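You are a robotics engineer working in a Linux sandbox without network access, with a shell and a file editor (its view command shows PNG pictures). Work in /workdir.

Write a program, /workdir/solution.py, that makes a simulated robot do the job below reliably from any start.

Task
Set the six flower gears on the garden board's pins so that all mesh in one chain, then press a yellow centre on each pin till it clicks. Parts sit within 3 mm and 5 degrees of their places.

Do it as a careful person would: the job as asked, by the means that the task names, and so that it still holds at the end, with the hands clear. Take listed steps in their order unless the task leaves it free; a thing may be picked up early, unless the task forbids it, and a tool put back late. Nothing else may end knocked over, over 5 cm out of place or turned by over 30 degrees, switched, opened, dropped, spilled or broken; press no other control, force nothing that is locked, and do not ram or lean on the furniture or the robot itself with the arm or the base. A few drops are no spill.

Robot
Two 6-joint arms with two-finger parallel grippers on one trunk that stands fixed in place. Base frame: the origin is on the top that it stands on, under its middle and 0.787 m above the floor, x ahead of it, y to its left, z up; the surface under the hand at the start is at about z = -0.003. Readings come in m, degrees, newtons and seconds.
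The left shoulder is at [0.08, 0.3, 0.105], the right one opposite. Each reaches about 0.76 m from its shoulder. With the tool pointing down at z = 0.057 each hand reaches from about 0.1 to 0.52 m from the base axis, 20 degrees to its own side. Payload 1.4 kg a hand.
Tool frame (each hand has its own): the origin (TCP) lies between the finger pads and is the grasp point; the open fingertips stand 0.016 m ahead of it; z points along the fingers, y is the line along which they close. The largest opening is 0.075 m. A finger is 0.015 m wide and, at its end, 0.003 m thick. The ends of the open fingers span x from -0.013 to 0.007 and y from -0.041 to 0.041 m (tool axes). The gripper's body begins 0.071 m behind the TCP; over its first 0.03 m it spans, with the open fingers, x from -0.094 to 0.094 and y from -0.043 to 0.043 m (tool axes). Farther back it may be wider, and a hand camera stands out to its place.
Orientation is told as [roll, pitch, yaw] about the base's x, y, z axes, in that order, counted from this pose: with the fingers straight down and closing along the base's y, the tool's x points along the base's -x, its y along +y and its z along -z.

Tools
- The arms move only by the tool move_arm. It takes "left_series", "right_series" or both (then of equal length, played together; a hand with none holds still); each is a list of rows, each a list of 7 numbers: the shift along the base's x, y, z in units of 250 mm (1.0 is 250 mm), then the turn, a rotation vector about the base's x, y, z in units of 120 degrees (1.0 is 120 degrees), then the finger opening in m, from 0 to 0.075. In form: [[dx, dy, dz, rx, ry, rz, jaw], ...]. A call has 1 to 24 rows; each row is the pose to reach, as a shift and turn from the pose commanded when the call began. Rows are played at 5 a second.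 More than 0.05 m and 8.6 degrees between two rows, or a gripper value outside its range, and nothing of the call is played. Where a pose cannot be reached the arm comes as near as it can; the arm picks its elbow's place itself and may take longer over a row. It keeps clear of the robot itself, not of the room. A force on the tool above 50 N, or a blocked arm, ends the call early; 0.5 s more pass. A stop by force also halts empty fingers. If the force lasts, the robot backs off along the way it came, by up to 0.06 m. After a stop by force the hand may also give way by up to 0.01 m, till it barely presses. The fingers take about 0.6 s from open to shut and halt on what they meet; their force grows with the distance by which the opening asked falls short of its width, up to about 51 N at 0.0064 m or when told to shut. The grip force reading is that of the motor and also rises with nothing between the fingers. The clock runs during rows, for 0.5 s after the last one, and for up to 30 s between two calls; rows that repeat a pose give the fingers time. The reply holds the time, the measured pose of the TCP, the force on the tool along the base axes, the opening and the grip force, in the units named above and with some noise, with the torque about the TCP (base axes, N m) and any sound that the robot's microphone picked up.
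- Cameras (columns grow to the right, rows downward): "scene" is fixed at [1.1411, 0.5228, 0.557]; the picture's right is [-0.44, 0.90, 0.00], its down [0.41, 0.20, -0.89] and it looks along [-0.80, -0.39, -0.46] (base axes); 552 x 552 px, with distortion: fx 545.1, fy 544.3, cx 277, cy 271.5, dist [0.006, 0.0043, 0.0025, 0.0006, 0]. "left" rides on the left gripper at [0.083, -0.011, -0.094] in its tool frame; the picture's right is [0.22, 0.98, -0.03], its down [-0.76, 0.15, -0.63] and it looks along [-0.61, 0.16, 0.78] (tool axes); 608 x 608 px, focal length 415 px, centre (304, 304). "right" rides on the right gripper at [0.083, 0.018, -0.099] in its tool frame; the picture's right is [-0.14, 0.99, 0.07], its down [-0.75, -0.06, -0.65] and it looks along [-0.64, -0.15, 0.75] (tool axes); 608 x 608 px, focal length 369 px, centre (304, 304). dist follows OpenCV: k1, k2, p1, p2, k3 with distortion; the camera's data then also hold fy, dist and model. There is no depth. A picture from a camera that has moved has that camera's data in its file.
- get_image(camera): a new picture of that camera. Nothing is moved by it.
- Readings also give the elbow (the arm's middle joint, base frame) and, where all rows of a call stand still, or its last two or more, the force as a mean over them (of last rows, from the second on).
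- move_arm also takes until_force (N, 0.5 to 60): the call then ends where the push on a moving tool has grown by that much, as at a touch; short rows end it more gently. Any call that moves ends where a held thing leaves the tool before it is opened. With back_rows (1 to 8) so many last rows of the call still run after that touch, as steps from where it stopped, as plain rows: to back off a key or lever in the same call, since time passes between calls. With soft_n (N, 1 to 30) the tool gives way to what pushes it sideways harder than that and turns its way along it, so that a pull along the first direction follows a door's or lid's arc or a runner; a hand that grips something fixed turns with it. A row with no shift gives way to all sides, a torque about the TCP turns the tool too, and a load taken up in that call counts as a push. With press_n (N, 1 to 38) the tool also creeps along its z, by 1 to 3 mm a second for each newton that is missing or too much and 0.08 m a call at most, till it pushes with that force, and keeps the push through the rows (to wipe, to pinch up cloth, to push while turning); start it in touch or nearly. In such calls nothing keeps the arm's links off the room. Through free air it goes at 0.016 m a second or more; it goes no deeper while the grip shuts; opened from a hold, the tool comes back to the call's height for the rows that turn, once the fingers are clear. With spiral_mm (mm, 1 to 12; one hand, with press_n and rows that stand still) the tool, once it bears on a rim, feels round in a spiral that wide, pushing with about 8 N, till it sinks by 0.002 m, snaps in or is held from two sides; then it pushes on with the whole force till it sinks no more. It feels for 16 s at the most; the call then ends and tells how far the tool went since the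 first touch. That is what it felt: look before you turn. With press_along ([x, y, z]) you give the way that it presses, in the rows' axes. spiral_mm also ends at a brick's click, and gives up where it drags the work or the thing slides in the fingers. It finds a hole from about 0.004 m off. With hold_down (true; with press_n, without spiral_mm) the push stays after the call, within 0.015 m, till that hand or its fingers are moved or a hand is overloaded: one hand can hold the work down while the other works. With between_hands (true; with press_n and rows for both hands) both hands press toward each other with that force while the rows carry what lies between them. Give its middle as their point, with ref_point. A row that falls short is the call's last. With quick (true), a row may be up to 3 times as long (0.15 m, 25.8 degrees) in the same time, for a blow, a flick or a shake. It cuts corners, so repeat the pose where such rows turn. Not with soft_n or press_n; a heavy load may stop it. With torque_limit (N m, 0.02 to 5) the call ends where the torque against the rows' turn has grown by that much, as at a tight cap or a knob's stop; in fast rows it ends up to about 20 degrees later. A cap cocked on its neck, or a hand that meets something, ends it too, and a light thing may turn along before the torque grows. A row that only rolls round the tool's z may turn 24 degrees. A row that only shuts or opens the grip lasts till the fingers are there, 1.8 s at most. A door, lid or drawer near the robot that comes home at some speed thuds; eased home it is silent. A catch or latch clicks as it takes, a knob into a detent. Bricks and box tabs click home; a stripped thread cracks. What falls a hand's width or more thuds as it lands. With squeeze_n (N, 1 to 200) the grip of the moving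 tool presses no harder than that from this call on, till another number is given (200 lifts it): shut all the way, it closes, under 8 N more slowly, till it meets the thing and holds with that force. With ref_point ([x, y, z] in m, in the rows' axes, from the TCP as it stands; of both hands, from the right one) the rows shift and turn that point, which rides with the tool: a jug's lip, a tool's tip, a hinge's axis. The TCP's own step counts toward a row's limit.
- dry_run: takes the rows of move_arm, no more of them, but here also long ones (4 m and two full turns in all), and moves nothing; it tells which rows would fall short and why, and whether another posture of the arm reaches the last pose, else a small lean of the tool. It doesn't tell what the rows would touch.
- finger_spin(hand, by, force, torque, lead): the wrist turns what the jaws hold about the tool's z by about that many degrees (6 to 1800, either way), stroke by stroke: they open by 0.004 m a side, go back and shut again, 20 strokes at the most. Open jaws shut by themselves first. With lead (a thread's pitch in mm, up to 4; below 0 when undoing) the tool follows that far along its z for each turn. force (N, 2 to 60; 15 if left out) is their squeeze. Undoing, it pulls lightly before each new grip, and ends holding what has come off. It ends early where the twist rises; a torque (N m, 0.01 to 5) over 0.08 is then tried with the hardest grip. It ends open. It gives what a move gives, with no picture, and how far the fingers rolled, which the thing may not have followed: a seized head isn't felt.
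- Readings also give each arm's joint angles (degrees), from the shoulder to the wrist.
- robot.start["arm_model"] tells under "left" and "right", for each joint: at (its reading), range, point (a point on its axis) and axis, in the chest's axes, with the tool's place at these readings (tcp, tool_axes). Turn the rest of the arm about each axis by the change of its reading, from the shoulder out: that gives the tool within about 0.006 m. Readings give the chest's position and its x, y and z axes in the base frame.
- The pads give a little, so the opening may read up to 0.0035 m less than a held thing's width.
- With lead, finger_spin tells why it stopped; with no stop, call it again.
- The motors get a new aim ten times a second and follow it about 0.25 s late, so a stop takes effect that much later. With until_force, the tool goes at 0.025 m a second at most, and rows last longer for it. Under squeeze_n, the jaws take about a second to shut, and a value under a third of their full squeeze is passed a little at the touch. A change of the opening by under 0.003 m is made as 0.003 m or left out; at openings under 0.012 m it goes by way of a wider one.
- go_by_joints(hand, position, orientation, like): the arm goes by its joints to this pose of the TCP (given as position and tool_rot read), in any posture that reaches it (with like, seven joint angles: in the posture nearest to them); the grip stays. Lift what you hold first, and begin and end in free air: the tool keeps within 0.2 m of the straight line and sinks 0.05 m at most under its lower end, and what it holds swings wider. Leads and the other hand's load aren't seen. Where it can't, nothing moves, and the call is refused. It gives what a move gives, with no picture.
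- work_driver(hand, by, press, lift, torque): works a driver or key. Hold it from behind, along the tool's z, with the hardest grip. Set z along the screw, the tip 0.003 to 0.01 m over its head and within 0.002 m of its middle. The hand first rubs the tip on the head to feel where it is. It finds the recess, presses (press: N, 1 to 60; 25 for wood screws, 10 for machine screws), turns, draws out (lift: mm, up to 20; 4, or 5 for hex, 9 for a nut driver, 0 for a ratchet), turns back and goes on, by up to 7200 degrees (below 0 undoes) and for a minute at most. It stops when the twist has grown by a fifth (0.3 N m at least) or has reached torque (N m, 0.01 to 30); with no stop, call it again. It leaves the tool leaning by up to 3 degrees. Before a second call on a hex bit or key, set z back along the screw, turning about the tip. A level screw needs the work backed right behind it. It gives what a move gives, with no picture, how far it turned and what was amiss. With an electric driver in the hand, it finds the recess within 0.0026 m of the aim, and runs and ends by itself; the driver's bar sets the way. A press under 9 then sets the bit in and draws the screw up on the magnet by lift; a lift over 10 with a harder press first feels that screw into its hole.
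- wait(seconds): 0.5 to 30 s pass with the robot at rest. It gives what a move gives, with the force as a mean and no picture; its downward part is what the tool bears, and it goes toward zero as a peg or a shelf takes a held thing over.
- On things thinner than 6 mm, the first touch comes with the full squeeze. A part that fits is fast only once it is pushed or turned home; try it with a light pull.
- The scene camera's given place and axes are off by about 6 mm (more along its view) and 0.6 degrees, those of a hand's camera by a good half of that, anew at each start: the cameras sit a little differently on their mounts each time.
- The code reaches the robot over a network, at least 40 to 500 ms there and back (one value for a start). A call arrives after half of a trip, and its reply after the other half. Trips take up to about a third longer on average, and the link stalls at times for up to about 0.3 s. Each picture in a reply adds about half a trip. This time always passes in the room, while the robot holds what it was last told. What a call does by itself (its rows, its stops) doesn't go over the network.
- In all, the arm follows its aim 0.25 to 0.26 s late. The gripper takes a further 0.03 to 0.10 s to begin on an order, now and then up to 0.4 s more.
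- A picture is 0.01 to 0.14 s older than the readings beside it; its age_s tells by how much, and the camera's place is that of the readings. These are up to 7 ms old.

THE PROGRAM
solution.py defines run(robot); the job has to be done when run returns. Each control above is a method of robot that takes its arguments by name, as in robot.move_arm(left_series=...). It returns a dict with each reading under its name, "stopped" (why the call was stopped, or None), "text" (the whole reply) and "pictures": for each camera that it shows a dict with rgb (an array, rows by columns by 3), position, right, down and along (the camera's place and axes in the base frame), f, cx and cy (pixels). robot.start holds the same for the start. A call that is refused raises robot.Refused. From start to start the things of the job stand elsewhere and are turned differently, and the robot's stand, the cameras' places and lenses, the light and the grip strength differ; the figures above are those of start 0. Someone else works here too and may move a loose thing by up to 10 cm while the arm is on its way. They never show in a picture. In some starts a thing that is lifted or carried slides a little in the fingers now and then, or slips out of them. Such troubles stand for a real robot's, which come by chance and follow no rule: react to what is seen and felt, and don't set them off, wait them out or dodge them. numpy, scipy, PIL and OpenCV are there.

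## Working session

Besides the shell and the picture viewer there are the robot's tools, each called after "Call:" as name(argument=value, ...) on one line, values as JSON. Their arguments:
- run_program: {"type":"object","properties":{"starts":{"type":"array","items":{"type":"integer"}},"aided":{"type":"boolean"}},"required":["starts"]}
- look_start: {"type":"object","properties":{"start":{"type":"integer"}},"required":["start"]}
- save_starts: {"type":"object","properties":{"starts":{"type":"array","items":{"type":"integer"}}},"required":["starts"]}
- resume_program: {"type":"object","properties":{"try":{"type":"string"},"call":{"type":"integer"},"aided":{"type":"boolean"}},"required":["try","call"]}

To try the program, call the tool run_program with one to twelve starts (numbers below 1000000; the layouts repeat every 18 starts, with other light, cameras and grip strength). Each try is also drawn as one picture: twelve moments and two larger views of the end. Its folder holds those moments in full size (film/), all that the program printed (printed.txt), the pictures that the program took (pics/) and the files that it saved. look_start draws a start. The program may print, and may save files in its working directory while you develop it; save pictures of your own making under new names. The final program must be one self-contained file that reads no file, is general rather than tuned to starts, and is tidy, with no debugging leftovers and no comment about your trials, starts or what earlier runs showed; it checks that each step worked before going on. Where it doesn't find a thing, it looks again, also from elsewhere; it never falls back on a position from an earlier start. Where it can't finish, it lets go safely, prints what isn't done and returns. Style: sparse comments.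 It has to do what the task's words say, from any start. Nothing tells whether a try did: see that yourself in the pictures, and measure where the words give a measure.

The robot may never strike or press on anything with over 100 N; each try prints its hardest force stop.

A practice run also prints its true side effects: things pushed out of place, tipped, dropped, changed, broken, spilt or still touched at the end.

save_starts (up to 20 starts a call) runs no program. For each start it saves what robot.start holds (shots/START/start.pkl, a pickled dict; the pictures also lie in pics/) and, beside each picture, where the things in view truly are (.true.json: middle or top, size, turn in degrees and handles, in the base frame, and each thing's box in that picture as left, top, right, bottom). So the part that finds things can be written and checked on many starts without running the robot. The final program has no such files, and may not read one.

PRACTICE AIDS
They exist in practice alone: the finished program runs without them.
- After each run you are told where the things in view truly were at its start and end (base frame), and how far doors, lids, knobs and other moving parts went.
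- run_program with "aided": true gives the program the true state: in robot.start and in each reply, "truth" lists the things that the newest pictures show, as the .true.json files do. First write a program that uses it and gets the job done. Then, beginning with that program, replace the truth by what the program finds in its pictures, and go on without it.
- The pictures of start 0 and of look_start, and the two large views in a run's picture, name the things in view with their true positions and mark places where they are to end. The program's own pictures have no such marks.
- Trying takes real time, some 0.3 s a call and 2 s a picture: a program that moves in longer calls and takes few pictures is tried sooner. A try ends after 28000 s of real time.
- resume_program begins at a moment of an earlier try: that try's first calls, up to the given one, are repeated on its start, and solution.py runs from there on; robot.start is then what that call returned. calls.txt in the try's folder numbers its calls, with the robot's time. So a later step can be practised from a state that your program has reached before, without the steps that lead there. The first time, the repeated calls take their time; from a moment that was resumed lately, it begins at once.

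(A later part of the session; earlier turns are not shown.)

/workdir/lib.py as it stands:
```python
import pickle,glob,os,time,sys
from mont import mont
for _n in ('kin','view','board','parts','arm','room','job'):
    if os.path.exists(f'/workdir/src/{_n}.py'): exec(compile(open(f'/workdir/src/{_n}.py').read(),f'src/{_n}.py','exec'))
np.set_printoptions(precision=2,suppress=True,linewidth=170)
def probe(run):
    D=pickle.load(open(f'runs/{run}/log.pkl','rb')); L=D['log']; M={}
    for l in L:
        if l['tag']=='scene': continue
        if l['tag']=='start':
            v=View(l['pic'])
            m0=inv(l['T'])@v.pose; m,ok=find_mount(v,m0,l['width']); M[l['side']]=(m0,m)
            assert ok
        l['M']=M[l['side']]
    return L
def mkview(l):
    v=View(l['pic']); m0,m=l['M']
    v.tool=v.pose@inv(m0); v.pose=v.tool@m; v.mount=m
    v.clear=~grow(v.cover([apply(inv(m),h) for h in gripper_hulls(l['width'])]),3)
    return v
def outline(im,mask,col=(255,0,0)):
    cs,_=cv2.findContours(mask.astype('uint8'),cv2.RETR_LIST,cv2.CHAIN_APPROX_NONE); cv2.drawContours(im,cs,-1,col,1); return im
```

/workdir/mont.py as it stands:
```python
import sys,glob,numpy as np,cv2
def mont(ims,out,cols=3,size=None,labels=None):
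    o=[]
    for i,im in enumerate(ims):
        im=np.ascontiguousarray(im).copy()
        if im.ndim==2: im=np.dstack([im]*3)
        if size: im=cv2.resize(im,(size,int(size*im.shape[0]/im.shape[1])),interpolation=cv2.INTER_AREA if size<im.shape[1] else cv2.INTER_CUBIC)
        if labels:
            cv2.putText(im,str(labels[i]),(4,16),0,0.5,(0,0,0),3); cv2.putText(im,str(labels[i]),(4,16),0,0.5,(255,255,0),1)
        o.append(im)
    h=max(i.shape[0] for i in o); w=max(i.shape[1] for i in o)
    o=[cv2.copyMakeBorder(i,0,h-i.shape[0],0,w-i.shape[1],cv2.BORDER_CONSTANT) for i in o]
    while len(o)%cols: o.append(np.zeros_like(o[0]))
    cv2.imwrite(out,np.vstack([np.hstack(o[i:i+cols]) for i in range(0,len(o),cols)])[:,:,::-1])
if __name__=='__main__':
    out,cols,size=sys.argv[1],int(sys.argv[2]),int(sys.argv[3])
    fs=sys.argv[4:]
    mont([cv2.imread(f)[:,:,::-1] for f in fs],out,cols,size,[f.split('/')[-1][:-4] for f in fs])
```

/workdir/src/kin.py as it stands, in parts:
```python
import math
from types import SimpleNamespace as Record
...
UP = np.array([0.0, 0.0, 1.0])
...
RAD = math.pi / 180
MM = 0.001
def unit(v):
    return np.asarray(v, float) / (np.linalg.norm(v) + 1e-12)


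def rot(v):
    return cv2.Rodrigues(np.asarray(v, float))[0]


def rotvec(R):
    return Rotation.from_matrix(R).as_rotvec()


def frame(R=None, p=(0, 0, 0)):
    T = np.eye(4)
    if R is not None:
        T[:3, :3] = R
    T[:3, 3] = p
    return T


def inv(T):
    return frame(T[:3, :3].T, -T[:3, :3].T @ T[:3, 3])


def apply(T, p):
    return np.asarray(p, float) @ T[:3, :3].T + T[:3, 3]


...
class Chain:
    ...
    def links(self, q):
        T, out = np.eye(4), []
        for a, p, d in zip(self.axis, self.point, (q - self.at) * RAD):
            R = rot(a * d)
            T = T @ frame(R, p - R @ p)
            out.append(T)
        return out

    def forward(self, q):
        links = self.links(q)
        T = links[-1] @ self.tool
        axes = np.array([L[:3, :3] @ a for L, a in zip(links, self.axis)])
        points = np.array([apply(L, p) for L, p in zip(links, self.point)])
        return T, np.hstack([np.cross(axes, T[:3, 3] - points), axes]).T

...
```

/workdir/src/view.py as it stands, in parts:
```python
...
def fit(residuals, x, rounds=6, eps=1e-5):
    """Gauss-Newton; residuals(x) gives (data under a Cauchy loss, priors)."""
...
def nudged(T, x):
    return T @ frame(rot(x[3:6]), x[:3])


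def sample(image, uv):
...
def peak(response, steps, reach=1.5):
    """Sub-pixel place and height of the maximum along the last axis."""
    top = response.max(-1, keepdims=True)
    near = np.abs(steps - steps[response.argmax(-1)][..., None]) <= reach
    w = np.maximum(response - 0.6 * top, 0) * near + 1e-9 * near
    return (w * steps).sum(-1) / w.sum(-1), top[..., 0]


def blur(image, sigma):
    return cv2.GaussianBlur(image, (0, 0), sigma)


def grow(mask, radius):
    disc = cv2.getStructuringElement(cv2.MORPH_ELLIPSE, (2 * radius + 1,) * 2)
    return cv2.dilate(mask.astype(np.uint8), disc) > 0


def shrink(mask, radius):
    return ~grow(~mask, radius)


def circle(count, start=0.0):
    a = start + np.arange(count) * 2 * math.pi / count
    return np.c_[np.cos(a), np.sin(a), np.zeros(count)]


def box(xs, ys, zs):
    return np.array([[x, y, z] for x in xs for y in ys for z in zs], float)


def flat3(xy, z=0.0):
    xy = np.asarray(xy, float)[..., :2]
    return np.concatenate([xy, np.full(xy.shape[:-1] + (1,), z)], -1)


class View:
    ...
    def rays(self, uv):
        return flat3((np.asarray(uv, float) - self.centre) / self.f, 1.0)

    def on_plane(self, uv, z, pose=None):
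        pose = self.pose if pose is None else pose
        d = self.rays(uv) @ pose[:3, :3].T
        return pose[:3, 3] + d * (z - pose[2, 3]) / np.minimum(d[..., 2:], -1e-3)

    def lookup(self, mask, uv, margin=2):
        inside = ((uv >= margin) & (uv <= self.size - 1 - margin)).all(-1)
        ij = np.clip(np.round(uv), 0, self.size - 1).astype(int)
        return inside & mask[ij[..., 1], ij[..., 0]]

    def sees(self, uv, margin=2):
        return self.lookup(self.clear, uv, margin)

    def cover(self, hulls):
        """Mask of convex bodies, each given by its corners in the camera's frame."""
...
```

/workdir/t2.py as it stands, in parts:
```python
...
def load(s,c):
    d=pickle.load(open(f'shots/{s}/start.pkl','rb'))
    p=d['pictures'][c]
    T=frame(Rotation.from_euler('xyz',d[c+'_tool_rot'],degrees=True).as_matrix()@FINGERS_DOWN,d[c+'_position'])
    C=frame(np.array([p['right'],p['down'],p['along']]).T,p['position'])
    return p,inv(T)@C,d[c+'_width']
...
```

View /workdir/v/a.png

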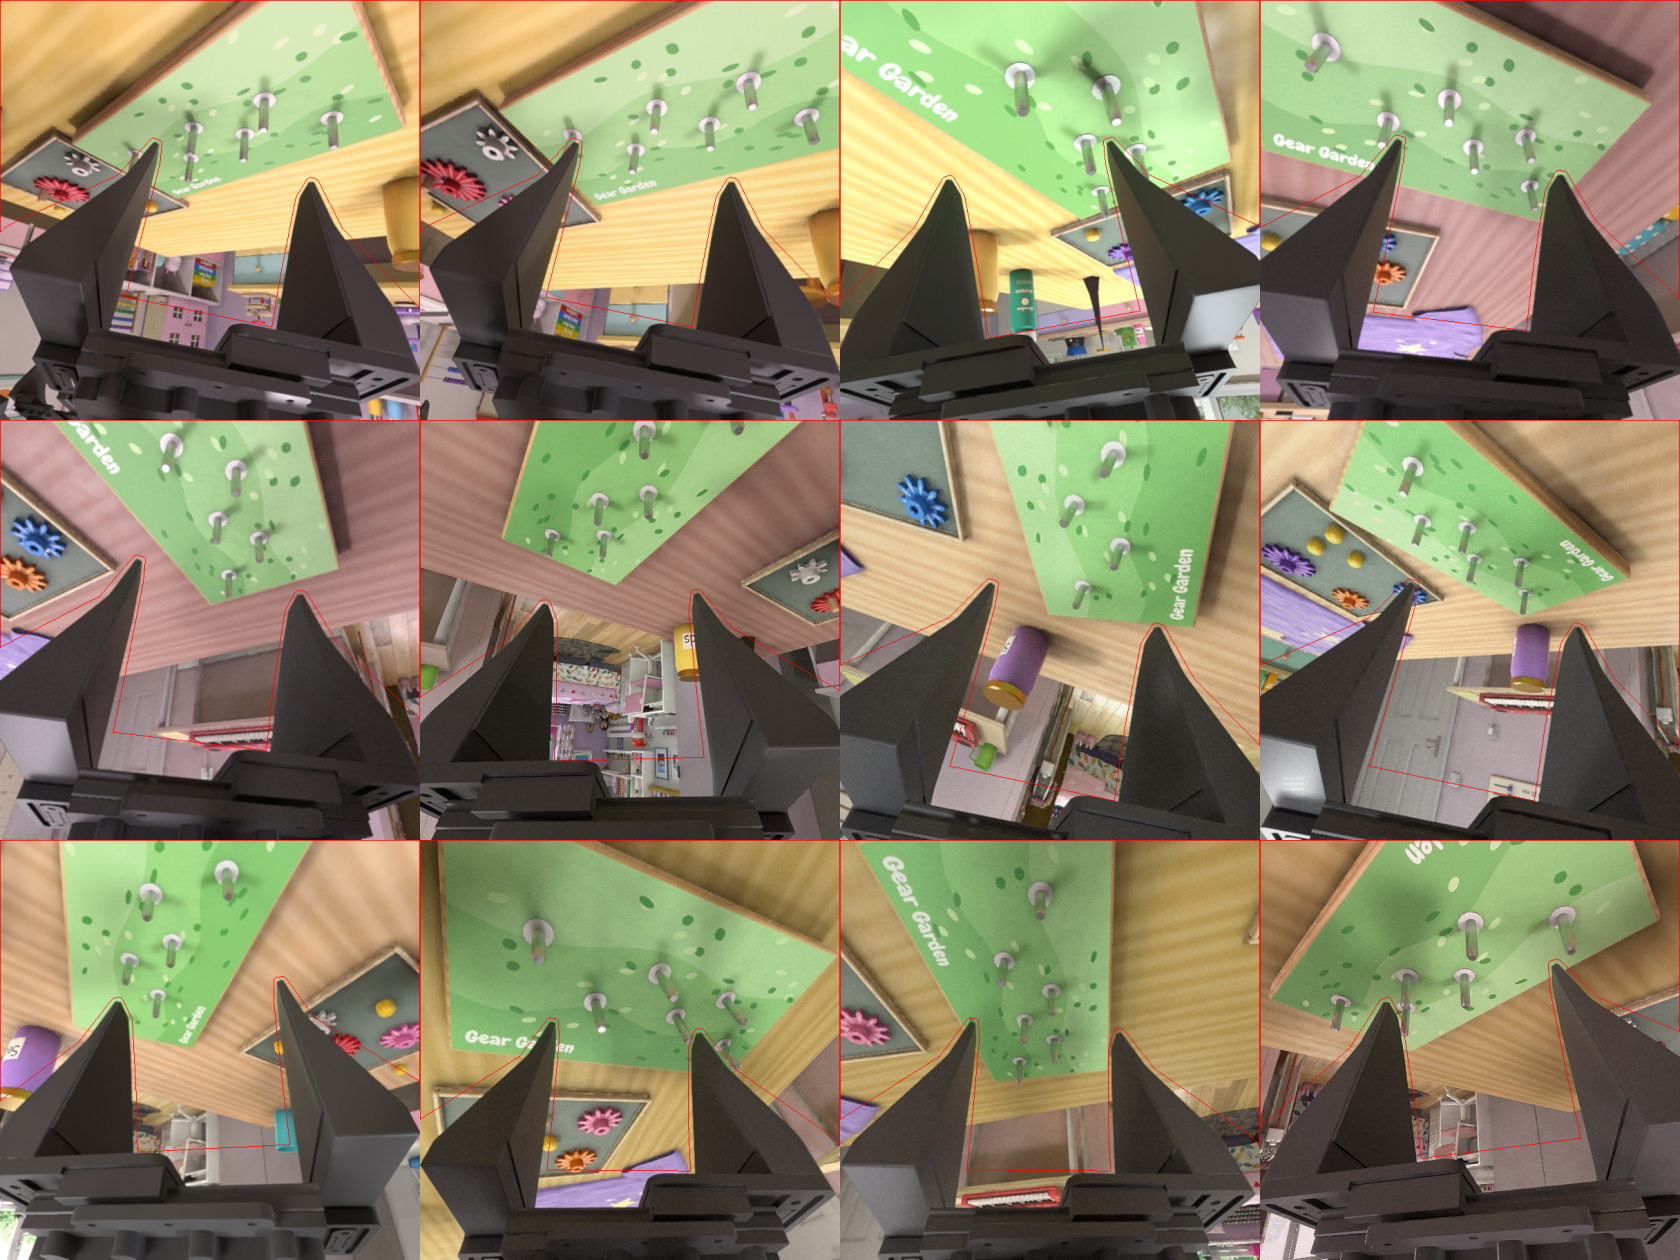

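```bash
cd /workdir && sed -i 's/^FINGER_SECTIONS = .*/FINGER_SECTIONS = [(16.5, -7, 5.5, 3), (-16, -35, 6, 9), (-50, -60, 9, 27), (-75, -68, 10, 26)]/; s/box((-0.07, 0.012), (-0.05, 0.05), (-0.066, -0.12))/box((-0.07, 0.012), (-0.055, 0.055), (-0.068, -0.12))/' src/view.py && cat > src/board.py <<'E'


# ---------------------------------------------------------------- the board

# Sizes are those of a set whose gears have a module of 5 mm; the set's scale is measured.
PRINT_HALF = np.array([151.0, 85.0]) * MM
WASHER_RADIUS, WASHER_HEIGHT = 8.5 * MM, 1.0 * MM
PIN_RADIUS, PIN_HEIGHT = 3.7 * MM, 33 * MM
DARK, LIGHT, WASHER = 0, 1, 2


def greenness(rgb):
    return (rgb[..., 1] - np.maximum(rgb[..., 0], rgb[..., 2])) / (rgb[..., 1] + 15)


def print_mask(view, region):
    """The board's green print, where it reaches into region, and how green it is."""
    green = greenness(blur(view.smooth, 0.8))
    seed = region & view.clear & (view.hue > 70) & (view.hue < 120) & (view.sat > 0.18)
    if seed.sum() < 300:
        return np.zeros_like(seed), 0.0
    level = np.median(green[seed])
    mask = shrink((green > 0.35 * level) & (view.hue < 130) & (view.sat > 0.45 * np.median(view.sat[seed])), 1)
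    count, labels = cv2.connectedComponents((grow(mask, 1) & view.clear).astype(np.uint8))
    inside, area = np.bincount(labels[seed], minlength=count), np.bincount(labels.ravel())
    keep = (inside > 100) & (inside > 0.3 * area)
    keep[0] = False
    return keep[labels], level


def print_edges(view, mask):
    contours, _ = cv2.findContours(mask.astype(np.uint8), cv2.RETR_EXTERNAL, cv2.CHAIN_APPROX_NONE)
    rims = [c[:, 0].astype(float) for c in contours if len(c) > 30]
    if not rims:
        return np.zeros((0, 2)), np.zeros((0, 2))
    uv = np.vstack(rims)[::5]
    t = np.vstack([np.roll(c, -5, 0) - np.roll(c, 5, 0) for c in rims])[::5]
    length = np.linalg.norm(t, axis=1, keepdims=True) + 1e-9
    n = np.c_[-t[:, 1], t[:, 0]] / length
    steps = np.arange(-3, 3.1, 0.25)
    line = uv[:, None] + steps[:, None] * n[:, None]
    tint = view.smooth[..., 1] - view.smooth[..., 0]
    offset, height = peak(sample(tint, line - n[:, None]) - sample(tint, line + n[:, None]), steps)
    good = (sample(tint, uv + 3 * n) < 0) & view.sees(uv + 4 * n, 3) & view.sees(uv - 4 * n, 3)
    good &= (height > 8) & (length[:, 0] > 9)
    return (uv + offset[:, None] * n)[good], n[good]


def maxima(response, floor, spacing):
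    rows, cols = np.nonzero((response > floor) & (response >= cv2.dilate(response, np.ones((spacing, spacing)))))
    order = np.argsort(-response[rows, cols])
    return np.c_[cols, rows][order]


class Board:
    """A map of the board's top (outline, flecks, washers) that a camera is located against."""

    def __init__(self, pose, scale):
        self.pose, self.scale = pose, scale
        self.half = PRINT_HALF * scale
        self.marks, self.kinds = np.zeros((0, 3)), np.zeros(0, int)
        self.pins = np.zeros((0, 3))

    def rescale(self, factor):
        self.scale, self.half = self.scale * factor, self.half * factor
        self.marks, self.pins = self.marks * factor, self.pins * factor

    def beyond(self, points):
        return (np.abs(apply(inv(self.pose), points)[..., :2]) - self.half).max(-1)

    def rim_points(self, view, to_camera, image, centres, radii, count):
        """Steepest rise of image along spokes round each centre."""
        spokes = circle(count)
        line = view.pixels(apply(to_camera, centres[:, None, None] + spokes[:, None] * radii[:, None]))
        out = line[:, :, -1] - line[:, :, 0]
        out /= np.linalg.norm(out, axis=-1, keepdims=True) + 1e-9
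        rise = sample(image, line + out[:, :, None]) - sample(image, line - out[:, :, None])
        radius, height = peak(rise * (1 - 30 * (radii - radii[0])), radii, 1.2 * MM)
        rim = spokes * radius[..., None]
        return rim[..., :2], height, view.pixels(apply(to_camera, centres[:, None] + rim)) + 2.5 * out

    def flecks(self, view, to_camera, mask, centres, sign):
        shade = sign * np.log(view.smooth @ np.float32([0.45, 0.35, 0.2]) + 10)
        good = np.ones(len(centres), bool)
        for _ in range(2):
            rim, height, outside = self.rim_points(view, to_camera, shade, centres, np.arange(0.5, 9.5, 0.2) * MM, 20)
            x, y = rim[..., 0] / MM, rim[..., 1] / MM
            A = np.stack([x * x, x * y, y * y, x, y], -1)
            k = np.linalg.solve(A.transpose(0, 2, 1) @ A + 1e-9 * np.eye(5), A.sum(1)[..., None])
            miss = np.sqrt(((A @ k - 1) ** 2).mean((1, 2))) / 2
            a, b, c, d, e = k[..., 0].T
            det = np.maximum(4 * a * c - b * b, 1e-9)
            shift = np.c_[b * e - 2 * c * d, b * d - 2 * a * e] / det[:, None]
            good &= np.abs(shift).max(1) < 5
            centres = centres + flat3(np.clip(shift, -5, 5)) * MM
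        typical = np.median(height, 1)
        good &= (miss < 0.075) & (typical > 0.03) & (height.min(1) > 0.25 * typical)
        good &= (view.lookup(mask, outside).mean(1) > 0.85) & view.sees(outside).all(1)
        return centres[good]

    def washers(self, view, to_camera, mask, centres):
        rgb = view.smooth
        tint = (2 * rgb[..., 1] - rgb[..., 0] - rgb[..., 2]) / blur(rgb[..., 1] + 10, 5)
        eye, size = inv(to_camera)[:3, 3], WASHER_RADIUS * self.scale
        spokes, found = circle(48)[:, :2], []
        for centre in flat3(centres, WASHER_HEIGHT * self.scale / 2):
            for span in (0.35, 0.2):
                radii = size * np.linspace(1 - span, 1 + span, 31)
                rim, height, outside = (v[0] for v in self.rim_points(view, to_camera, tint, centre[None], radii, 48))
                use = view.lookup(mask, outside) & (spokes @ unit((centre - eye)[:2]) < 0.78)
                use &= height > max(0.03, 0.35 * np.percentile(height, 80))
                A, radius, w = np.c_[spokes, np.ones(48)], np.linalg.norm(rim, axis=1), use * 1.0
                for _ in range(4):
                    k = np.linalg.lstsq(A * w[:, None], radius * w, rcond=None)[0]
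                    w = use / np.sqrt(1 + ((A @ k - radius) / (0.3 * MM)) ** 2)
                centre = centre + flat3(k)
            if (use & (np.abs(A @ k - radius) < 0.6 * MM)).sum() >= 27 and abs(k[2] / size - 1) < 0.15:
                found.append(centre)
        return np.array(found).reshape(-1, 3)

    def features(self, view, camera, mask):
        """Pixels and kinds of the flecks and washers in view."""
        step, corner = 0.8 * MM, -self.half - 0.02
        to_camera = inv(camera)
        grid = np.stack(np.meshgrid(*[np.arange(c, -c, step) for c in corner]), -1)
        uv = view.pixels(apply(to_camera, flat3(grid)))
        top, green, seen = sample(view.smooth, uv), view.lookup(mask, uv).astype(np.float32), view.sees(uv)
        shade = np.log(top @ np.float32([0.45, 0.35, 0.2]) + 10)
        spot = (blur(shade, 2.2) - blur(shade, 5)) * (blur(green, 7) > 0.5) * seen
        r = np.hypot(*np.mgrid[-18:19, -18:19]) * step / (WASHER_RADIUS * self.scale)
        inner, outer = (r > 0.45) & (r < 0.9), (r > 1.15) & (r < 1.45)
        tint = np.clip((2 * top[..., 1] - top[..., 0] - top[..., 2]) / (top[..., 1] + 10), 0, None)
        tint = np.minimum(tint / (0.8 * np.median(tint[green > 0]) + 1e-6), 1) if green.any() else green
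        ring = cv2.filter2D(tint * green, -1, outer / outer.sum()) - cv2.filter2D(tint, -1, inner / inner.sum())
        pixels, kinds = [], []
        for kind, response, floor in ((DARK, -spot, 0.02), (LIGHT, spot, 0.015), (WASHER, ring * seen, 0.35)):
            centres = flat3(corner + step * maxima(response, floor, 15 if kind == WASHER else 7)[:120])
            if len(centres) and kind == WASHER:
                centres = self.washers(view, to_camera, mask, centres[:12])
            elif len(centres):
                centres = self.flecks(view, to_camera, mask, centres, 1 if kind == DARK else -1)
            for i, c in enumerate(centres):
                if i == 0 or np.linalg.norm(centres[:i] - c, axis=1).min() > 2 * MM:
                    pixels.append(view.pixels(apply(to_camera, c)))
                    kinds.append(kind)
        return np.array(pixels).reshape(-1, 2), np.array(kinds, int)

    def edge_misses(self, view, camera, uv, side, half=None):
        half = self.half if half is None else half
        ends = apply(inv(camera), flat3(np.array([[1, -1], [1, 1], [-1, 1], [-1, -1], [1, -1]]) * half))
        lines = np.cross(ends[:-1], ends[1:])
        lines *= view.f[0] / np.linalg.norm(lines[:, :2], axis=1, keepdims=True)
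        return (view.rays(uv) * lines[side]).sum(1)

    def match_edges(self, view, camera, uv, n, slack):
        along = np.c_[-n[:, 1], n[:, 0]]
        p = view.on_plane(uv, 0, camera)
        t = view.on_plane(uv + along, 0, camera) - p
        facing = (np.arctan2(t[:, 1], t[:, 0]) / RAD + 90) / 90
        side = np.round(facing).astype(int) % 4
        good = (np.abs(facing - np.round(facing)) < 0.25) & ((np.abs(p[:, :2]) - self.half).max(1) < 0.02 + slack * MM)
        good &= np.abs(self.edge_misses(view, camera, uv, side)) < slack
        return uv[good], side[good]

    def match_marks(self, view, camera, uv, kinds, slack):
        if not len(uv) or not len(self.marks):
            return np.zeros(0, int), np.zeros(0, int)
        gap = np.linalg.norm(uv[:, None] - view.pixels(apply(inv(camera), self.marks)), axis=2)
        gap[kinds[:, None] != self.kinds] = 1e9
        seen = np.nonzero(gap.min(1) < slack)[0]
        return seen, gap.argmin(1)[seen]

    def slides(self, view, camera, uv, kinds, reach):
        """Camera poses, slid along the board, that lay most features on the map."""
        points, options = view.on_plane(uv, 0, camera), []
        i, j = np.nonzero(kinds[:, None] == self.kinds)
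        for turn in np.arange(-4, 4.1, 2) if len(i) else ():
            R, middle = rot(UP * turn * RAD), points.mean(0)
            turned = frame(R, middle - R @ middle)
            gaps = flat3(self.marks[j] - apply(turned, points)[i])
            gaps = gaps[np.linalg.norm(gaps, axis=1) < reach]
            if len(gaps):
                votes = np.exp(-(np.linalg.norm(gaps[:, None] - gaps, axis=2) / (2.5 * MM)) ** 2).sum(1)
                options.append((votes.max(), frame(None, gaps[votes.argmax()]) @ turned @ camera))
        return [pose for _, pose in sorted(options, key=lambda o: -o[0])[:2]]

    def locate(self, view, guess, shift=0.005, turn=1.5):
        """The camera's pose over the board, from a guess good to about shift (m) and turn (degrees)."""
        corners = box(*[np.linspace(-h, h, 9) for h in self.half + shift], (0,))
        mask, _ = print_mask(view, view.cover([apply(inv(guess), corners)]))
        rim, normals = print_edges(view, mask)
        spread = np.r_[[shift] * 3, [turn * RAD] * 3]

        def solve(x, edges, marks, pixels, noise):
            def residuals(y):
                camera = nudged(guess, y)
                miss = (view.pixels(apply(inv(camera), marks)) - pixels).ravel()
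                return np.r_[self.edge_misses(view, camera, *edges) / (noise + 0.8), miss / noise], y / spread
            return fit(residuals, x, 4)

        x, none = np.zeros(6), np.zeros((0, 3))
        for slack in [s for s in (120, 60, 30, 15, 6) if s < 15 + 4000 * shift]:
            x, _ = solve(x, self.match_edges(view, nudged(guess, x), rim, normals, slack), none, none[:, :2], slack / 6)
        rough = nudged(guess, x)
        uv, kinds = self.features(view, rough, mask)
        best = None
        for camera in [rough] + self.slides(view, rough, uv, kinds, 0.01 + 2 * shift):
            change = inv(guess) @ camera
            x = np.r_[change[:3, 3], rotvec(change[:3, :3])]
            for slack in (8, 4, 2):
                edges = self.match_edges(view, nudged(guess, x), rim, normals, slack + 0.5)
                seen, index = self.match_marks(view, nudged(guess, x), uv, kinds, slack)
                x, cov = solve(x, edges, self.marks[index], uv[seen], slack / 6)
            camera = nudged(guess, x)
            seen, index = self.match_marks(view, camera, uv, kinds, 1.5)
            if best is None or len(seen) > len(best.seen):
                best = Record(view=view, camera=camera, cov=cov, edges=edges, uv=uv, kinds=kinds, seen=seen, index=index)
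            if len(seen) >= 0.8 * len(uv):
                break
        return best

    def absorb(self, sight):
        fresh = np.setdiff1d(np.arange(len(sight.uv)), self.match_marks(sight.view, sight.camera, sight.uv, sight.kinds, 4)[0])
        for i in fresh:
            z = WASHER_HEIGHT * self.scale / 2 if sight.kinds[i] == WASHER else 0.0
            mark = sight.view.on_plane(sight.uv[i], z, sight.camera)
            if (np.abs(mark[:2]) < self.half).all():
                self.marks, self.kinds = np.vstack([self.marks, mark]), np.r_[self.kinds, sight.kinds[i]]

    def adjust(self, sights, least):
        """Bundle adjustment of the map and the sights; drops marks seen in fewer than least sights."""
        def rematch():
            for s in sights:
                s.seen, s.index = self.match_marks(s.view, s.camera, s.uv, s.kinds, 3)
            return np.bincount(np.concatenate([s.index for s in sights]), minlength=len(self.marks))

        keep = rematch() >= least
        self.marks, self.kinds = self.marks[keep], self.kinds[keep]
        self.votes = rematch()
        size = 2 * len(self.marks) + 1
        for _ in range(3):
            H, g, blocks = np.eye(size) / 0.01 ** 2, np.zeros(size), []
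            H[-1, -1] = 1 / (0.5 * MM) ** 2
            for s in sights:
                def misses(x):
                    camera = nudged(s.camera, x)
                    marks = s.view.pixels(apply(inv(camera), self.marks[s.index] + [x[6], x[7], 0])) - s.uv[s.seen]
                    edges = self.edge_misses(s.view, camera, *s.edges, self.half + [0, x[8]])
                    return np.r_[marks.ravel() / 0.3, edges / 1.2, x[:3] / 0.02, x[3:6] / 0.1]

                r = misses(np.zeros(9))
                w = 1 / np.sqrt(1 + (r / 2) ** 2)
                J = np.array([misses(d) - r for d in np.eye(9) * 1e-6]).T / 1e-6 * w[:, None]
                shared, rows = np.zeros((len(r), size)), np.arange(2 * len(s.index))
                shared[:, -1] = J[:, 8]
                for k in (0, 1):
                    shared[rows, 2 * np.repeat(s.index, 2) + k] = J[rows, 6 + k]
                own = np.linalg.pinv(J[:, :6])
                reduced = shared - J[:, :6] @ (own @ shared)
                H, g = H + reduced.T @ reduced, g - reduced.T @ (r * w)
                blocks.append((own, r * w, shared))
            step = np.linalg.solve(H, g)
            self.marks = self.marks + flat3(step[:-1].reshape(-1, 2))
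            self.half = self.half + [0, step[-1]]
            for s, (own, r, shared) in zip(sights, blocks):
                s.camera, s.cov = nudged(s.camera, -own @ (r + shared @ step)), own @ own.T
E
sed -i 's/^import math$/import math\nfrom types import SimpleNamespace as Record\n/' src/kin.py
cat > t5.py <<'E'
from lib import *
def draw(b,s):
    im=s.view.rgb.copy()
    for p in s.edges[0]: cv2.circle(im,tuple(np.round(p).astype(int)),1,(0,0,255),-1)
    for i,p in enumerate(s.uv): cv2.circle(im,tuple(np.round(p).astype(int)),8 if s.kinds[i]<2 else 14,(0,0,255) if i in s.seen else (255,0,0),1)
    for p in s.view.pixels(apply(inv(s.camera),b.marks)): cv2.circle(im,tuple(np.round(p).astype(int)),1,(255,0,255),-1)
    return im
if __name__=='__main__':
  ims=[]; OUT={}
  for run in ('009_start4','009_start7','009_start13','009_start27'):
    L=probe(run); t0=time.time()
    B=[l for l in L if l['tag'] in('board','step')]
    t=[t for t in B[0]['truth'] if t['name']=='garden board'][0]
    sc=t['size'][0]/0.3053
    b=Board(frame(rot(UP*t['yaw']*RAD),[*t['centre'][:2],t['foot_top_z'][1]-0.033*sc]),sc)
    V=[mkview(l) for l in B]
    S=[b.locate(v,inv(b.pose)@v.pose,0.025,5) for v in V]
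    order=np.argsort([np.linalg.slogdet(s.cov)[1] for s in S])
    done=[]
    for k in order:
        s=b.locate(V[k],S[k].camera,0.015,4); s.l=B[k]
        if done and len(s.seen)<5: print('fail',k,len(s.uv),len(s.seen)); ims.append(draw(b,s)); continue
        b.absorb(s); done.append(s)
        if len(done) in(2,4,8): b.adjust(done,1)
    b.adjust(done,3); b.adjust(done,3)
    res=[np.vstack([(s.view.pixels(apply(inv(s.camera),b.marks[s.index]))-s.uv[s.seen])[s.kinds[s.seen]==k] for s in done]) for k in range(3)]
    print(run,time.time()-t0,np.bincount(b.kinds),b.half/sc*1000,[(len(r),round(float(r.std()),2)) for r in res],[len(s.seen) for s in done])
    P=b.marks[b.kinds==2]; P=P[np.argsort(P[:,0])]/sc*1000
    print(P[:,:2].T,np.linalg.norm(np.diff(P,axis=0),axis=1)/2.5,b.votes[b.kinds==2])
    ims+=[draw(b,done[-1])]
    OUT[run]=dict(pose=b.pose,S=[(s.l,s.view.tool,s.view.mount,s.camera,s.cov,[i for i,l in enumerate(B) if l is s.l][0]) for s in done],pins=P*sc/1000,sc=sc)
  pickle.dump(OUT,open('v/sights.pkl','wb'))
  mont(ims[:8],'v/a.png',4,450)
E
python3 t5.py
```

```text
fail 7 15 4
009_start4 9.234711647033691 [24 14  9] [151.    84.13] [(585, 0.11), (289, 0.09), (216, 0.18)] [27, 32, 31, 25, 27, 28, 32, 29, 21, 22, 23, 23, 22, 22, 29, 23, 21, 33, 22, 30, 28, 29, 37, 19, 35, 25, 25, 35, 26, 27, 31, 27, 21, 21, 22, 19, 19, 20, 21, 20, 20, 21, 20]
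[[-133.49 -100.61  -97.14  -59.48  -49.5    -7.56   28.79   68.76  105.65]
 [ -67.68   30.62  -67.75  -68.36  -12.34   25.53  -10.88   17.07  -35.6 ]] [41.46 39.38 15.07 22.76 22.6  20.58 19.51 25.72] [18 31 31 39 35 15 40  3  4]
009_start7 8.216407537460327 [24 14 10] [151.    84.28] [(733, 0.08), (373, 0.14), (275, 0.18)] [32, 30, 33, 31, 32, 35, 31, 34, 35, 36, 36, 34, 38, 38, 36, 38, 37, 37, 37, 34, 30, 28, 31, 35, 32, 32, 30, 30, 29, 25, 21, 28, 37, 29, 28, 25, 30, 30, 30, 29, 29, 29, 23, 17]
[[-133.3  -100.54  -96.76  -71.04  -60.83  -49.29   -7.25   29.13   69.15  106.04]
 [ -67.84   30.74  -67.56  -67.73  -69.04  -12.25   25.61  -10.78   17.19  -35.44]] [41.55 39.35 10.29  4.12 23.18 22.63 20.58 19.53 25.71] [30 43 44 43 41 44  4 15  4  7]
009_start13 7.944468975067139 [24 14  8] [151.    84.26] [(687, 0.16), (303, 0.13), (242, 0.15)] [27, 27, 24, 25, 25, 24, 25, 32, 32, 32, 33, 23, 37, 36, 30, 25, 26, 29, 25, 34, 18, 32, 25, 31, 33, 32, 34, 32, 28, 20, 23, 22, 22, 33, 28, 20, 28, 27, 32, 32, 31, 28, 19, 31]
[[-134.07 -101.    -95.95  -49.79   -7.78   28.57   68.62  105.45]
 [ -67.77   30.92  -67.65  -12.07   25.8   -10.56   17.4   -35.39]] [41.64 39.48 28.9  22.63 20.57 19.54 25.75] [44 43 41 43 41 24  3  3]
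009_start27 8.357624053955078 [24 14  6] [151.    84.26] [(730, 0.09), (339, 0.14), (233, 0.17)] [33, 33, 29, 26, 30, 33, 37, 29, 34, 28, 30, 30, 31, 26, 25, 29, 26, 26, 30, 26, 23, 30, 26, 30, 37, 30, 33, 36, 28, 29, 33, 25, 33, 25, 30, 29, 31, 30, 29, 30, 30, 24, 31, 29]
[[-100.58  -49.33   -7.29   29.11   69.06  106.01]
 [  30.83  -12.15   25.74  -10.65   17.36  -35.28]] [26.76 22.64 20.59 19.52 25.73] [42 37 44 43 26 41]
```

View /workdir/v/a.png

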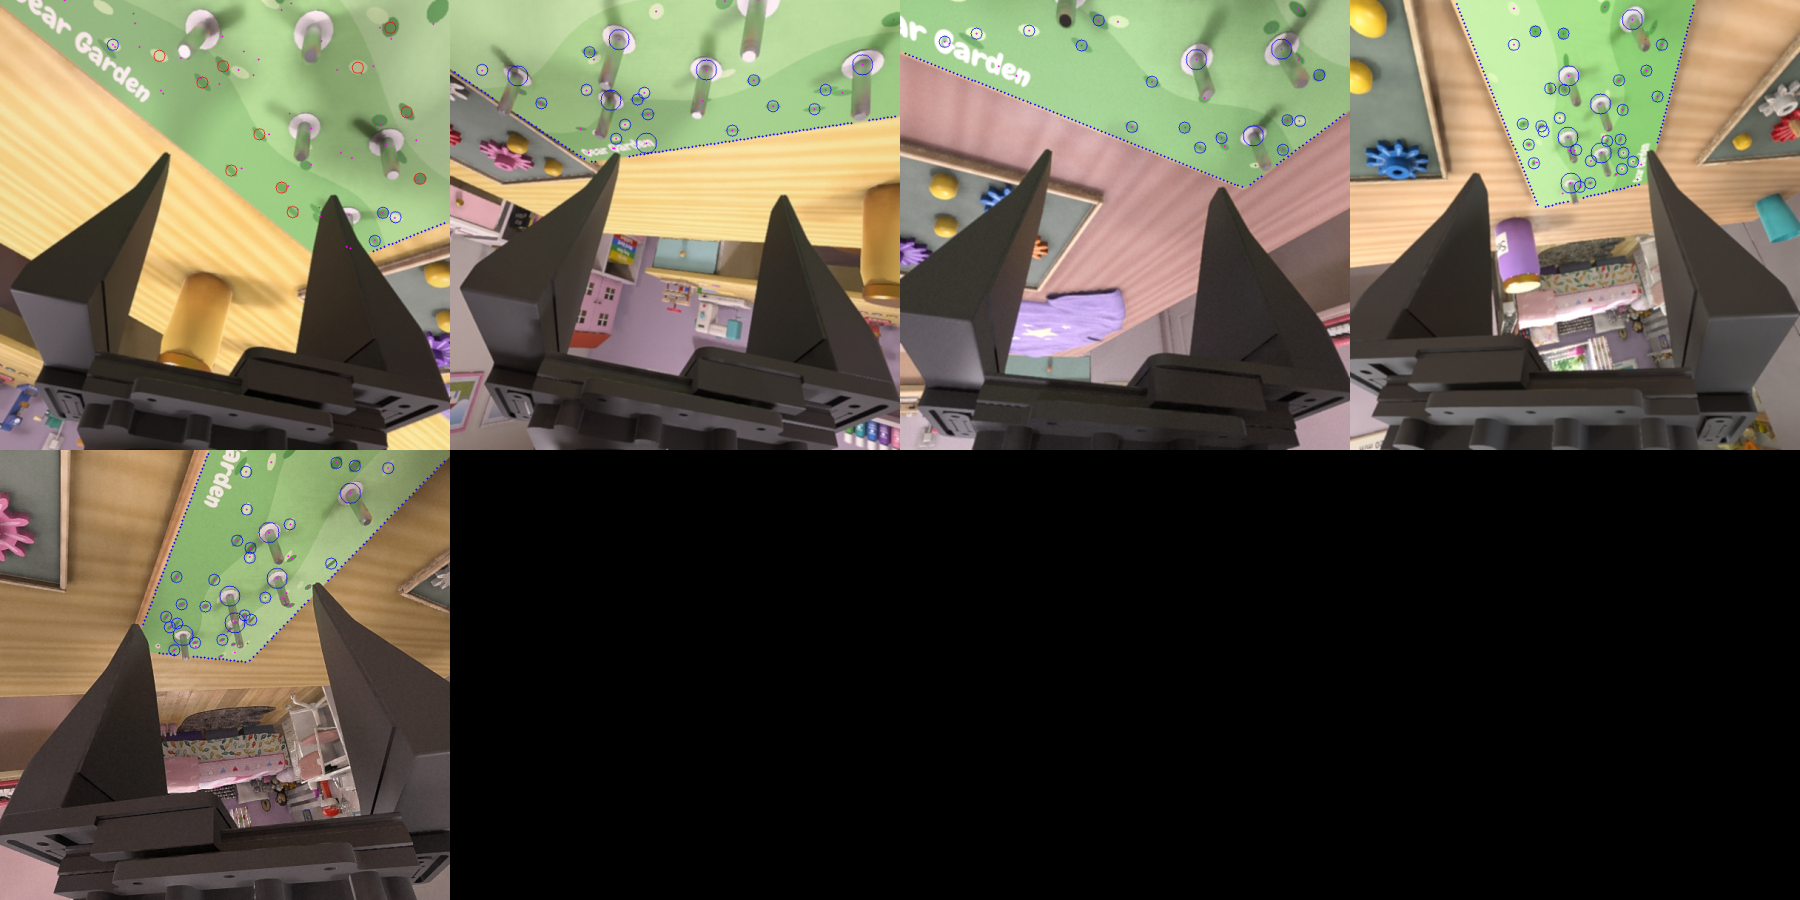

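```bash
cd /workdir && cat > t6.py <<'E'
from lib import *
from scipy.optimize import least_squares
O=pickle.load(open('v/sights.pkl','rb'))
for run,o in O.items():
    st=pickle.load(open(f'runs/{run}/log.pkl','rb'))['start']
    ch={s:Chain(st['arm_model'][s],np.array(st['chest position'])) for s in('left','right')}
    S=sorted(o['S'],key=lambda s:s[5]); D=[]
    for l,tool,mount,cam,cov,i in S:
        c=ch[l['side']]; T,J=c.forward(l['q']); lk=c.links(l['q'])
        pts=[apply(L,p) for L,p in zip(lk,c.point)]
        com=[(1,(pts[1]+pts[2])/2,1.2),(2,(pts[2]+pts[3])/2,0.9),(3,(pts[3]+pts[4])/2,0.45),(4,pts[5],0.4),(5,T[:3,3]-0.09*T[:3,2],0.6)]
        tau=np.array([sum(J[3:,j]@np.cross(p-pts[j],-9.8*m*UP) for k,p,m in com if k>=j) for j in range(6)])
        D.append((l['side']=='right',tool,mount,cam,J,tau,l['tag'],l['q']))
    def err(x,mode):
        B=frame(rot(UP*x[3])@o['pose'][:3,:3],o['pose'][:3,3]+x[:3]); E=[]
        for r,tool,mount,cam,J,tau,tag,q in D:
            y=x[5+27*r:32+27*r]
            true=B@frame(cam[:3,:3],cam[:3,3]*(1+x[4]))@inv(mount)
            e=np.r_[true[:3,3]-tool[:3,3],rotvec(true[:3,:3]@tool[:3,:3].T)]
            if mode>=1: e=e-J@y[:6]-np.r_[tool[:3,:3]@y[6:9],tool[:3,:3]@y[9:12]]
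            if mode>=2: e=e-J@(y[12:18]*tau)
            if mode>=3: e=e-J@(y[18:24]*(q-[0,25,75,60,90,0])*RAD)-np.r_[y[24:27],0,0,0]
            E.append(e)
        return np.array(E)
    pr=np.r_[.002,.002,.003,.02,.02,np.tile(np.r_[[.05]*6,[.0005]*3,[.005]*3,[.01]*6,[.02]*6,[0.003]*3],2)]
    print('=====',run)
    for mode in range(4):
        f=least_squares(lambda x:np.r_[(err(x,mode)/[.0005,.0005,.0005,.003,.003,.003]).ravel(),x/pr],np.zeros(59),x_scale=pr,loss='soft_l1') if mode else Record(x=np.zeros(59))
        E=err(f.x,mode)*[1e3,1e3,1e3,1/RAD,1/RAD,1/RAD]
        print(mode,'rms',np.sqrt((E**2).mean(0)),'board',f.x[:5]*[1e3,1e3,1e3,57,100])
        for r in (0,1):
            y=f.x[5+27*r:32+27*r]
            if mode in(2,3): print('    off',y[:6]/RAD,'mount',y[6:9]*1e3,y[9:12]/RAD,'comp',y[13:17]/RAD,*(('gain',y[18:24]*100,y[24:]*1e3) if mode==3 else ()))
        if mode==2 and run.endswith('7') and run[-2]=='t':
            for e,d in zip(E,D): 
                if not d[0]: print('      ',d[6],e,np.linalg.solve(d[4],e/[1e3,1e3,1e3,1/RAD,1/RAD,1/RAD])/RAD,d[7])
E
python3 t6.py
```

```text
===== 009_start4
0 rms [ 5.09 16.5   8.68  5.23  2.48  3.55] board [0. 0. 0. 0. 0.]
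1 rms [1.02 0.7  0.75 0.11 0.11 0.16] board [-17.62  -6.64   0.95  -0.71  -0.85]
2 rms [0.85 0.67 0.59 0.13 0.13 0.16] board [-15.4   -5.4    2.58  -0.51  -0.74]
    off [ 1.28  0.72 -1.73  3.22  2.07  3.31] mount [ 0.67 -1.13 -0.15] [-0.17 -0.11  0.1 ] comp [-0.01  0.24  0.18 -0.25]
    off [-0.91  1.52 -2.41  6.21  1.02 -5.09] mount [-0.25 -0.23  0.11] [ 0.26 -0.12  0.03] comp [-0.09  0.41 -0.07  0.6 ]
3 rms [0.59 0.54 0.44 0.08 0.07 0.15] board [-9.96 -0.43  1.87  0.09 -1.24]
    off [ 1.19 -0.3   0.89  2.66  1.94  2.92] mount [-0.06 -0.53 -0.09] [-0.11 -0.14  0.08] comp [ 0.04 -0.03  0.25  0.2 ] gain [-1.84  0.08  0.38  0.09 -0.84  0.04] [ 1.75 -2.45  0.6 ]
    off [-0.98  0.78 -0.    6.66  0.99 -5.58] mount [ 0.07 -0.56 -0.06] [ 0.23 -0.18  0.07] comp [-0.07  0.01  0.33  0.37] gain [0.53 1.09 0.32 0.01 1.72 0.03] [11.24  8.94 -3.17]
===== 009_start7
0 rms [5.88 3.43 6.42 0.67 2.23 1.12] board [0. 0. 0. 0. 0.]
1 rms [0.67 0.65 0.4  0.12 0.06 0.11] board [ 8.48 -1.71 -4.52 -0.49 -1.38]
2 rms [0.61 0.59 0.32 0.08 0.06 0.1 ] board [ 8.01 -1.06 -3.06 -0.5  -1.1 ]
    off [ 0.3  -0.45 -1.54 -1.58  0.74  1.12] mount [ 0.43 -1.43  0.09] [-0.08 -0.15  0.12] comp [ 0.07  0.3   0.43 -0.16]
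    off [ 1.03 -0.13 -1.06 -1.56  2.8   1.05] mount [ 0.65 -0.08 -0.08] [0.3  0.18 0.03] comp [ 0.02  0.22  0.09 -0.21]
       board [ 0.3   0.35  0.69 -0.04 -0.11  0.16] [-0.05 -0.11 -0.01 -0.    0.06  0.1 ] [34.1  6.3 93.6 59.4 89.6 60.9]
       board [0.04 0.35 0.12 0.06 0.04 0.07] [-0.04  0.01 -0.06  0.11  0.03  0.02] [ 39.   -3.6 102.9  53.5  91.1  22. ]
       board [ 0.37  0.25 -0.67  0.26  0.02  0.02] [ 0.    0.21 -0.06  0.06  0.15 -0.06] [ 49.7 -12.9 119.9  41.6  97.  -11.6]
       board [-0.13 -0.6   0.12 -0.07 -0.05  0.11] [ 0.06 -0.   -0.03 -0.04 -0.02  0.18] [ 34.2  28.5  66.4  82.4  90.  -41.2]
       board [ 1.29  1.47 -0.18  0.12  0.13  0.16] [-0.26  0.21 -0.3   0.27 -0.02 -0.1 ] [ 42.4  34.6  62.6  71.7  90.9 -26.7]
       board [ 1.46  0.08 -0.44  0.06 -0.01  0.32] [-0.14  0.31 -0.3   0.03  0.08  0.17] [ 44.5  17.2  88.8  63.9  91.4 -60.7]
       board [ 0.16  0.46  0.03 -0.01 -0.05 -0.05] [-0.1  -0.07  0.07 -0.04 -0.06 -0.14] [ 37.7 -10.4 121.3  39.9  91.   49.9]
       board [-0.62 -0.53 -0.41  0.06 -0.06  0.01] [ 0.22 -0.02  0.1  -0.07  0.17  0.19] [ 45.2  -5.7 104.6  59.2  93.5  69.8]
       board [-0.31 -0.31 -0.5   0.24 -0.06 -0.03] [ 0.24  0.13 -0.02  0.04  0.29  0.09] [ 48.5 -15.2 115.3  49.9  96.2  11. ]
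       board [-0.54 -0.57 -0.14  0.1  -0.01 -0.09] [0.23 0.01 0.02 0.02 0.13 0.1 ] [ 35.   -9.3 104.7  64.3  89.8  -1.1]
       board [-0.99 -0.12 -0.14  0.01  0.02 -0.02] [ 0.1  -0.18  0.28 -0.08  0.02  0.09] [35.1 21.4 67.3 80.3 89.8 -1.2]
       board [ 0.39 -0.22  0.36 -0.06 -0.1  -0.07] [-0.   -0.   -0.06 -0.05 -0.03 -0.07] [27.9  9.7 91.  58.6 87.1 -7.3]
       board [ 0.39  0.19  0.39  0.02 -0.12 -0.07] [-0.04 -0.02 -0.04 -0.02  0.02 -0.14] [ 29.6 -13.6 116.1  49.7  86.8  -6.2]
       board [ 0.38  0.71 -0.14 -0.07  0.03  0.14] [-0.21 -0.02  0.06 -0.04 -0.1  -0.04] [31.7 -2.2 97.7 66.8 88.4 -4.4]
       step [ 0.16  0.41  0.16 -0.06  0.03  0.15] [-0.13 -0.02 -0.01  0.02 -0.06  0.04] [31.7 -2.  97.8 66.4 88.4 -4.3]
       step [-0.61 -0.51  0.11 -0.01  0.02 -0.09] [ 0.14 -0.04  0.02  0.04 -0.    0.05] [31.  -1.9 97.8 66.4 88.4 -4.9]
       step [-0.28 -0.36 -0.1  -0.02  0.03 -0.09] [ 0.07  0.01  0.01  0.   -0.04 -0.01] [30.6 -1.9 98.7 65.9 88.4 -5.2]
       step [0.18 0.4  0.06 0.   0.01 0.1 ] [-0.09  0.   -0.02  0.02  0.    0.02] [30.7 -1.7 98.7 65.8 88.4 -5.2]
       step [-0.34 -0.6  -0.1  -0.01  0.   -0.11] [ 0.13 -0.    0.03 -0.03 -0.    0.02] [30.4 -1.7 98.7 65.7 88.3 -5.5]
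       step [-0.27 -0.23  0.16 -0.04 -0.05 -0.05] [ 0.06 -0.08  0.05 -0.04 -0.01  0.01] [30.2 -1.5 98.9 64.6 88.4 -5.6]
       step [-0.34 -0.3   0.13 -0.02 -0.04 -0.05] [ 0.09 -0.07  0.05 -0.02  0.02  0.03] [29.7 -0.6 98.9 64.2 88.2 -6.2]
       step [-0.02 -0.38  0.22  0.03 -0.02 -0.07] [ 0.09  0.04 -0.09  0.05  0.04  0.  ] [29.1 -0.7 99.3 64.2 88.1 -6.7]
3 rms [0.52 0.53 0.3  0.06 0.04 0.1 ] board [ 4.82 -0.07 -0.35 -0.19 -1.53]
    off [-0.02 -0.22 -1.72 -1.2   0.69  0.86] mount [ 0.05 -1.16 -0.09] [-0.05 -0.1   0.12] comp [ 0.03  0.29  0.39 -0.1 ] gain [-0.76  0.4  -0.25 -0.45 -0.24 -0.15] [-4.59 -2.76 -0.18]
    off [ 1.27 -0.2  -0.3  -1.19  2.63  0.61] mount [ 0.36 -0.13 -0.11] [0.31 0.12 0.04] comp [-0.01  0.11 -0.16 -0.01] gain [-0.85  0.34 -0.31 -0.93  0.68  0.07] [-1.97  3.19  0.54]
===== 009_start13
0 rms [3.38 3.57 3.5  1.   0.79 2.59] board [0. 0. 0. 0. 0.]
1 rms [0.72 0.5  0.27 0.06 0.05 0.15] board [ 2.67 -2.58 -1.56 -0.39 -1.29]
2 rms [0.62 0.5  0.27 0.05 0.06 0.15] board [ 2.6  -1.88 -2.5  -0.28 -0.87]
    off [ 0.07 -0.16 -0.41 -0.92 -1.26 -3.56] mount [ 0.8  -0.49 -0.18] [ 0.04 -0.21  0.12] comp [0.05 0.06 0.36 0.02]
    off [-0.79  0.04 -1.15  0.92 -0.4  -0.39] mount [0.15 0.59 0.05] [ 0.33  0.06 -0.11] comp [ 0.04  0.23  0.26 -0.26]
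3 rms [0.53 0.44 0.24 0.04 0.04 0.14] board [ 1.17 -0.64 -0.1  -0.06 -1.57]
    off [ 0.43  0.13  0.3  -0.83 -1.27 -3.7 ] mount [-0.04 -0.36 -0.11] [ 0.07 -0.25  0.1 ] comp [ 0.   -0.06  0.02  0.26] gain [-1.79  0.12 -0.19 -0.71 -0.6   0.12] [-2.74 -1.01  1.18]
    off [-0.3  -0.29 -0.98  1.18 -0.48 -0.79] mount [-0.13  0.21 -0.03] [ 0.3   0.14 -0.06] comp [0.03 0.2  0.41 0.11] gain [-1.36 -0.14 -0.53 -0.14  0.2  -0.04] [-0.25  3.72 -1.06]
===== 009_start27
0 rms [5.18 8.56 5.23 3.45 1.16 0.87] board [0. 0. 0. 0. 0.]
1 rms [0.49 0.63 0.38 0.07 0.05 0.12] board [  4.63 -12.79  -2.6   -2.35  -1.08]
2 rms [0.46 0.6  0.35 0.07 0.06 0.11] board [  3.79 -10.45  -3.53  -2.17  -1.01]
    off [ 1.63 -0.86  0.99 -2.39 -0.63 -0.45] mount [ 0.92  0.07 -0.08] [-0.04  0.06 -0.01] comp [ 0.06 -0.09  0.36 -0.28]
    off [-0.93  1.27  0.42  2.8   2.73 -1.18] mount [-0.45  0.1  -0.04] [ 0.18  0.08 -0.04] comp [-0.04 -0.16  0.22  0.62]
3 rms [0.47 0.57 0.32 0.06 0.06 0.1 ] board [ 0.2  -1.91 -1.24 -1.03 -1.19]
    off [ 0.52 -0.04  0.49 -1.95 -0.67 -0.54] mount [ 0.75 -0.   -0.11] [-0.05  0.06  0.01] comp [-0.02 -0.1   0.1  -0.21] gain [-0.4   0.54 -0.14 -0.77  1.28 -0.22] [-8.37  1.05  0.43]
    off [ 0.19  1.77  0.98  3.15  2.65 -1.43] mount [-0.52 -0.03 -0.06] [ 0.2   0.05 -0.  ] comp [-0.11 -0.3   0.04  0.62] gain [-0.42  1.08  0.48 -0.3  -0.12  0.19] [3.87 3.   0.74]
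```

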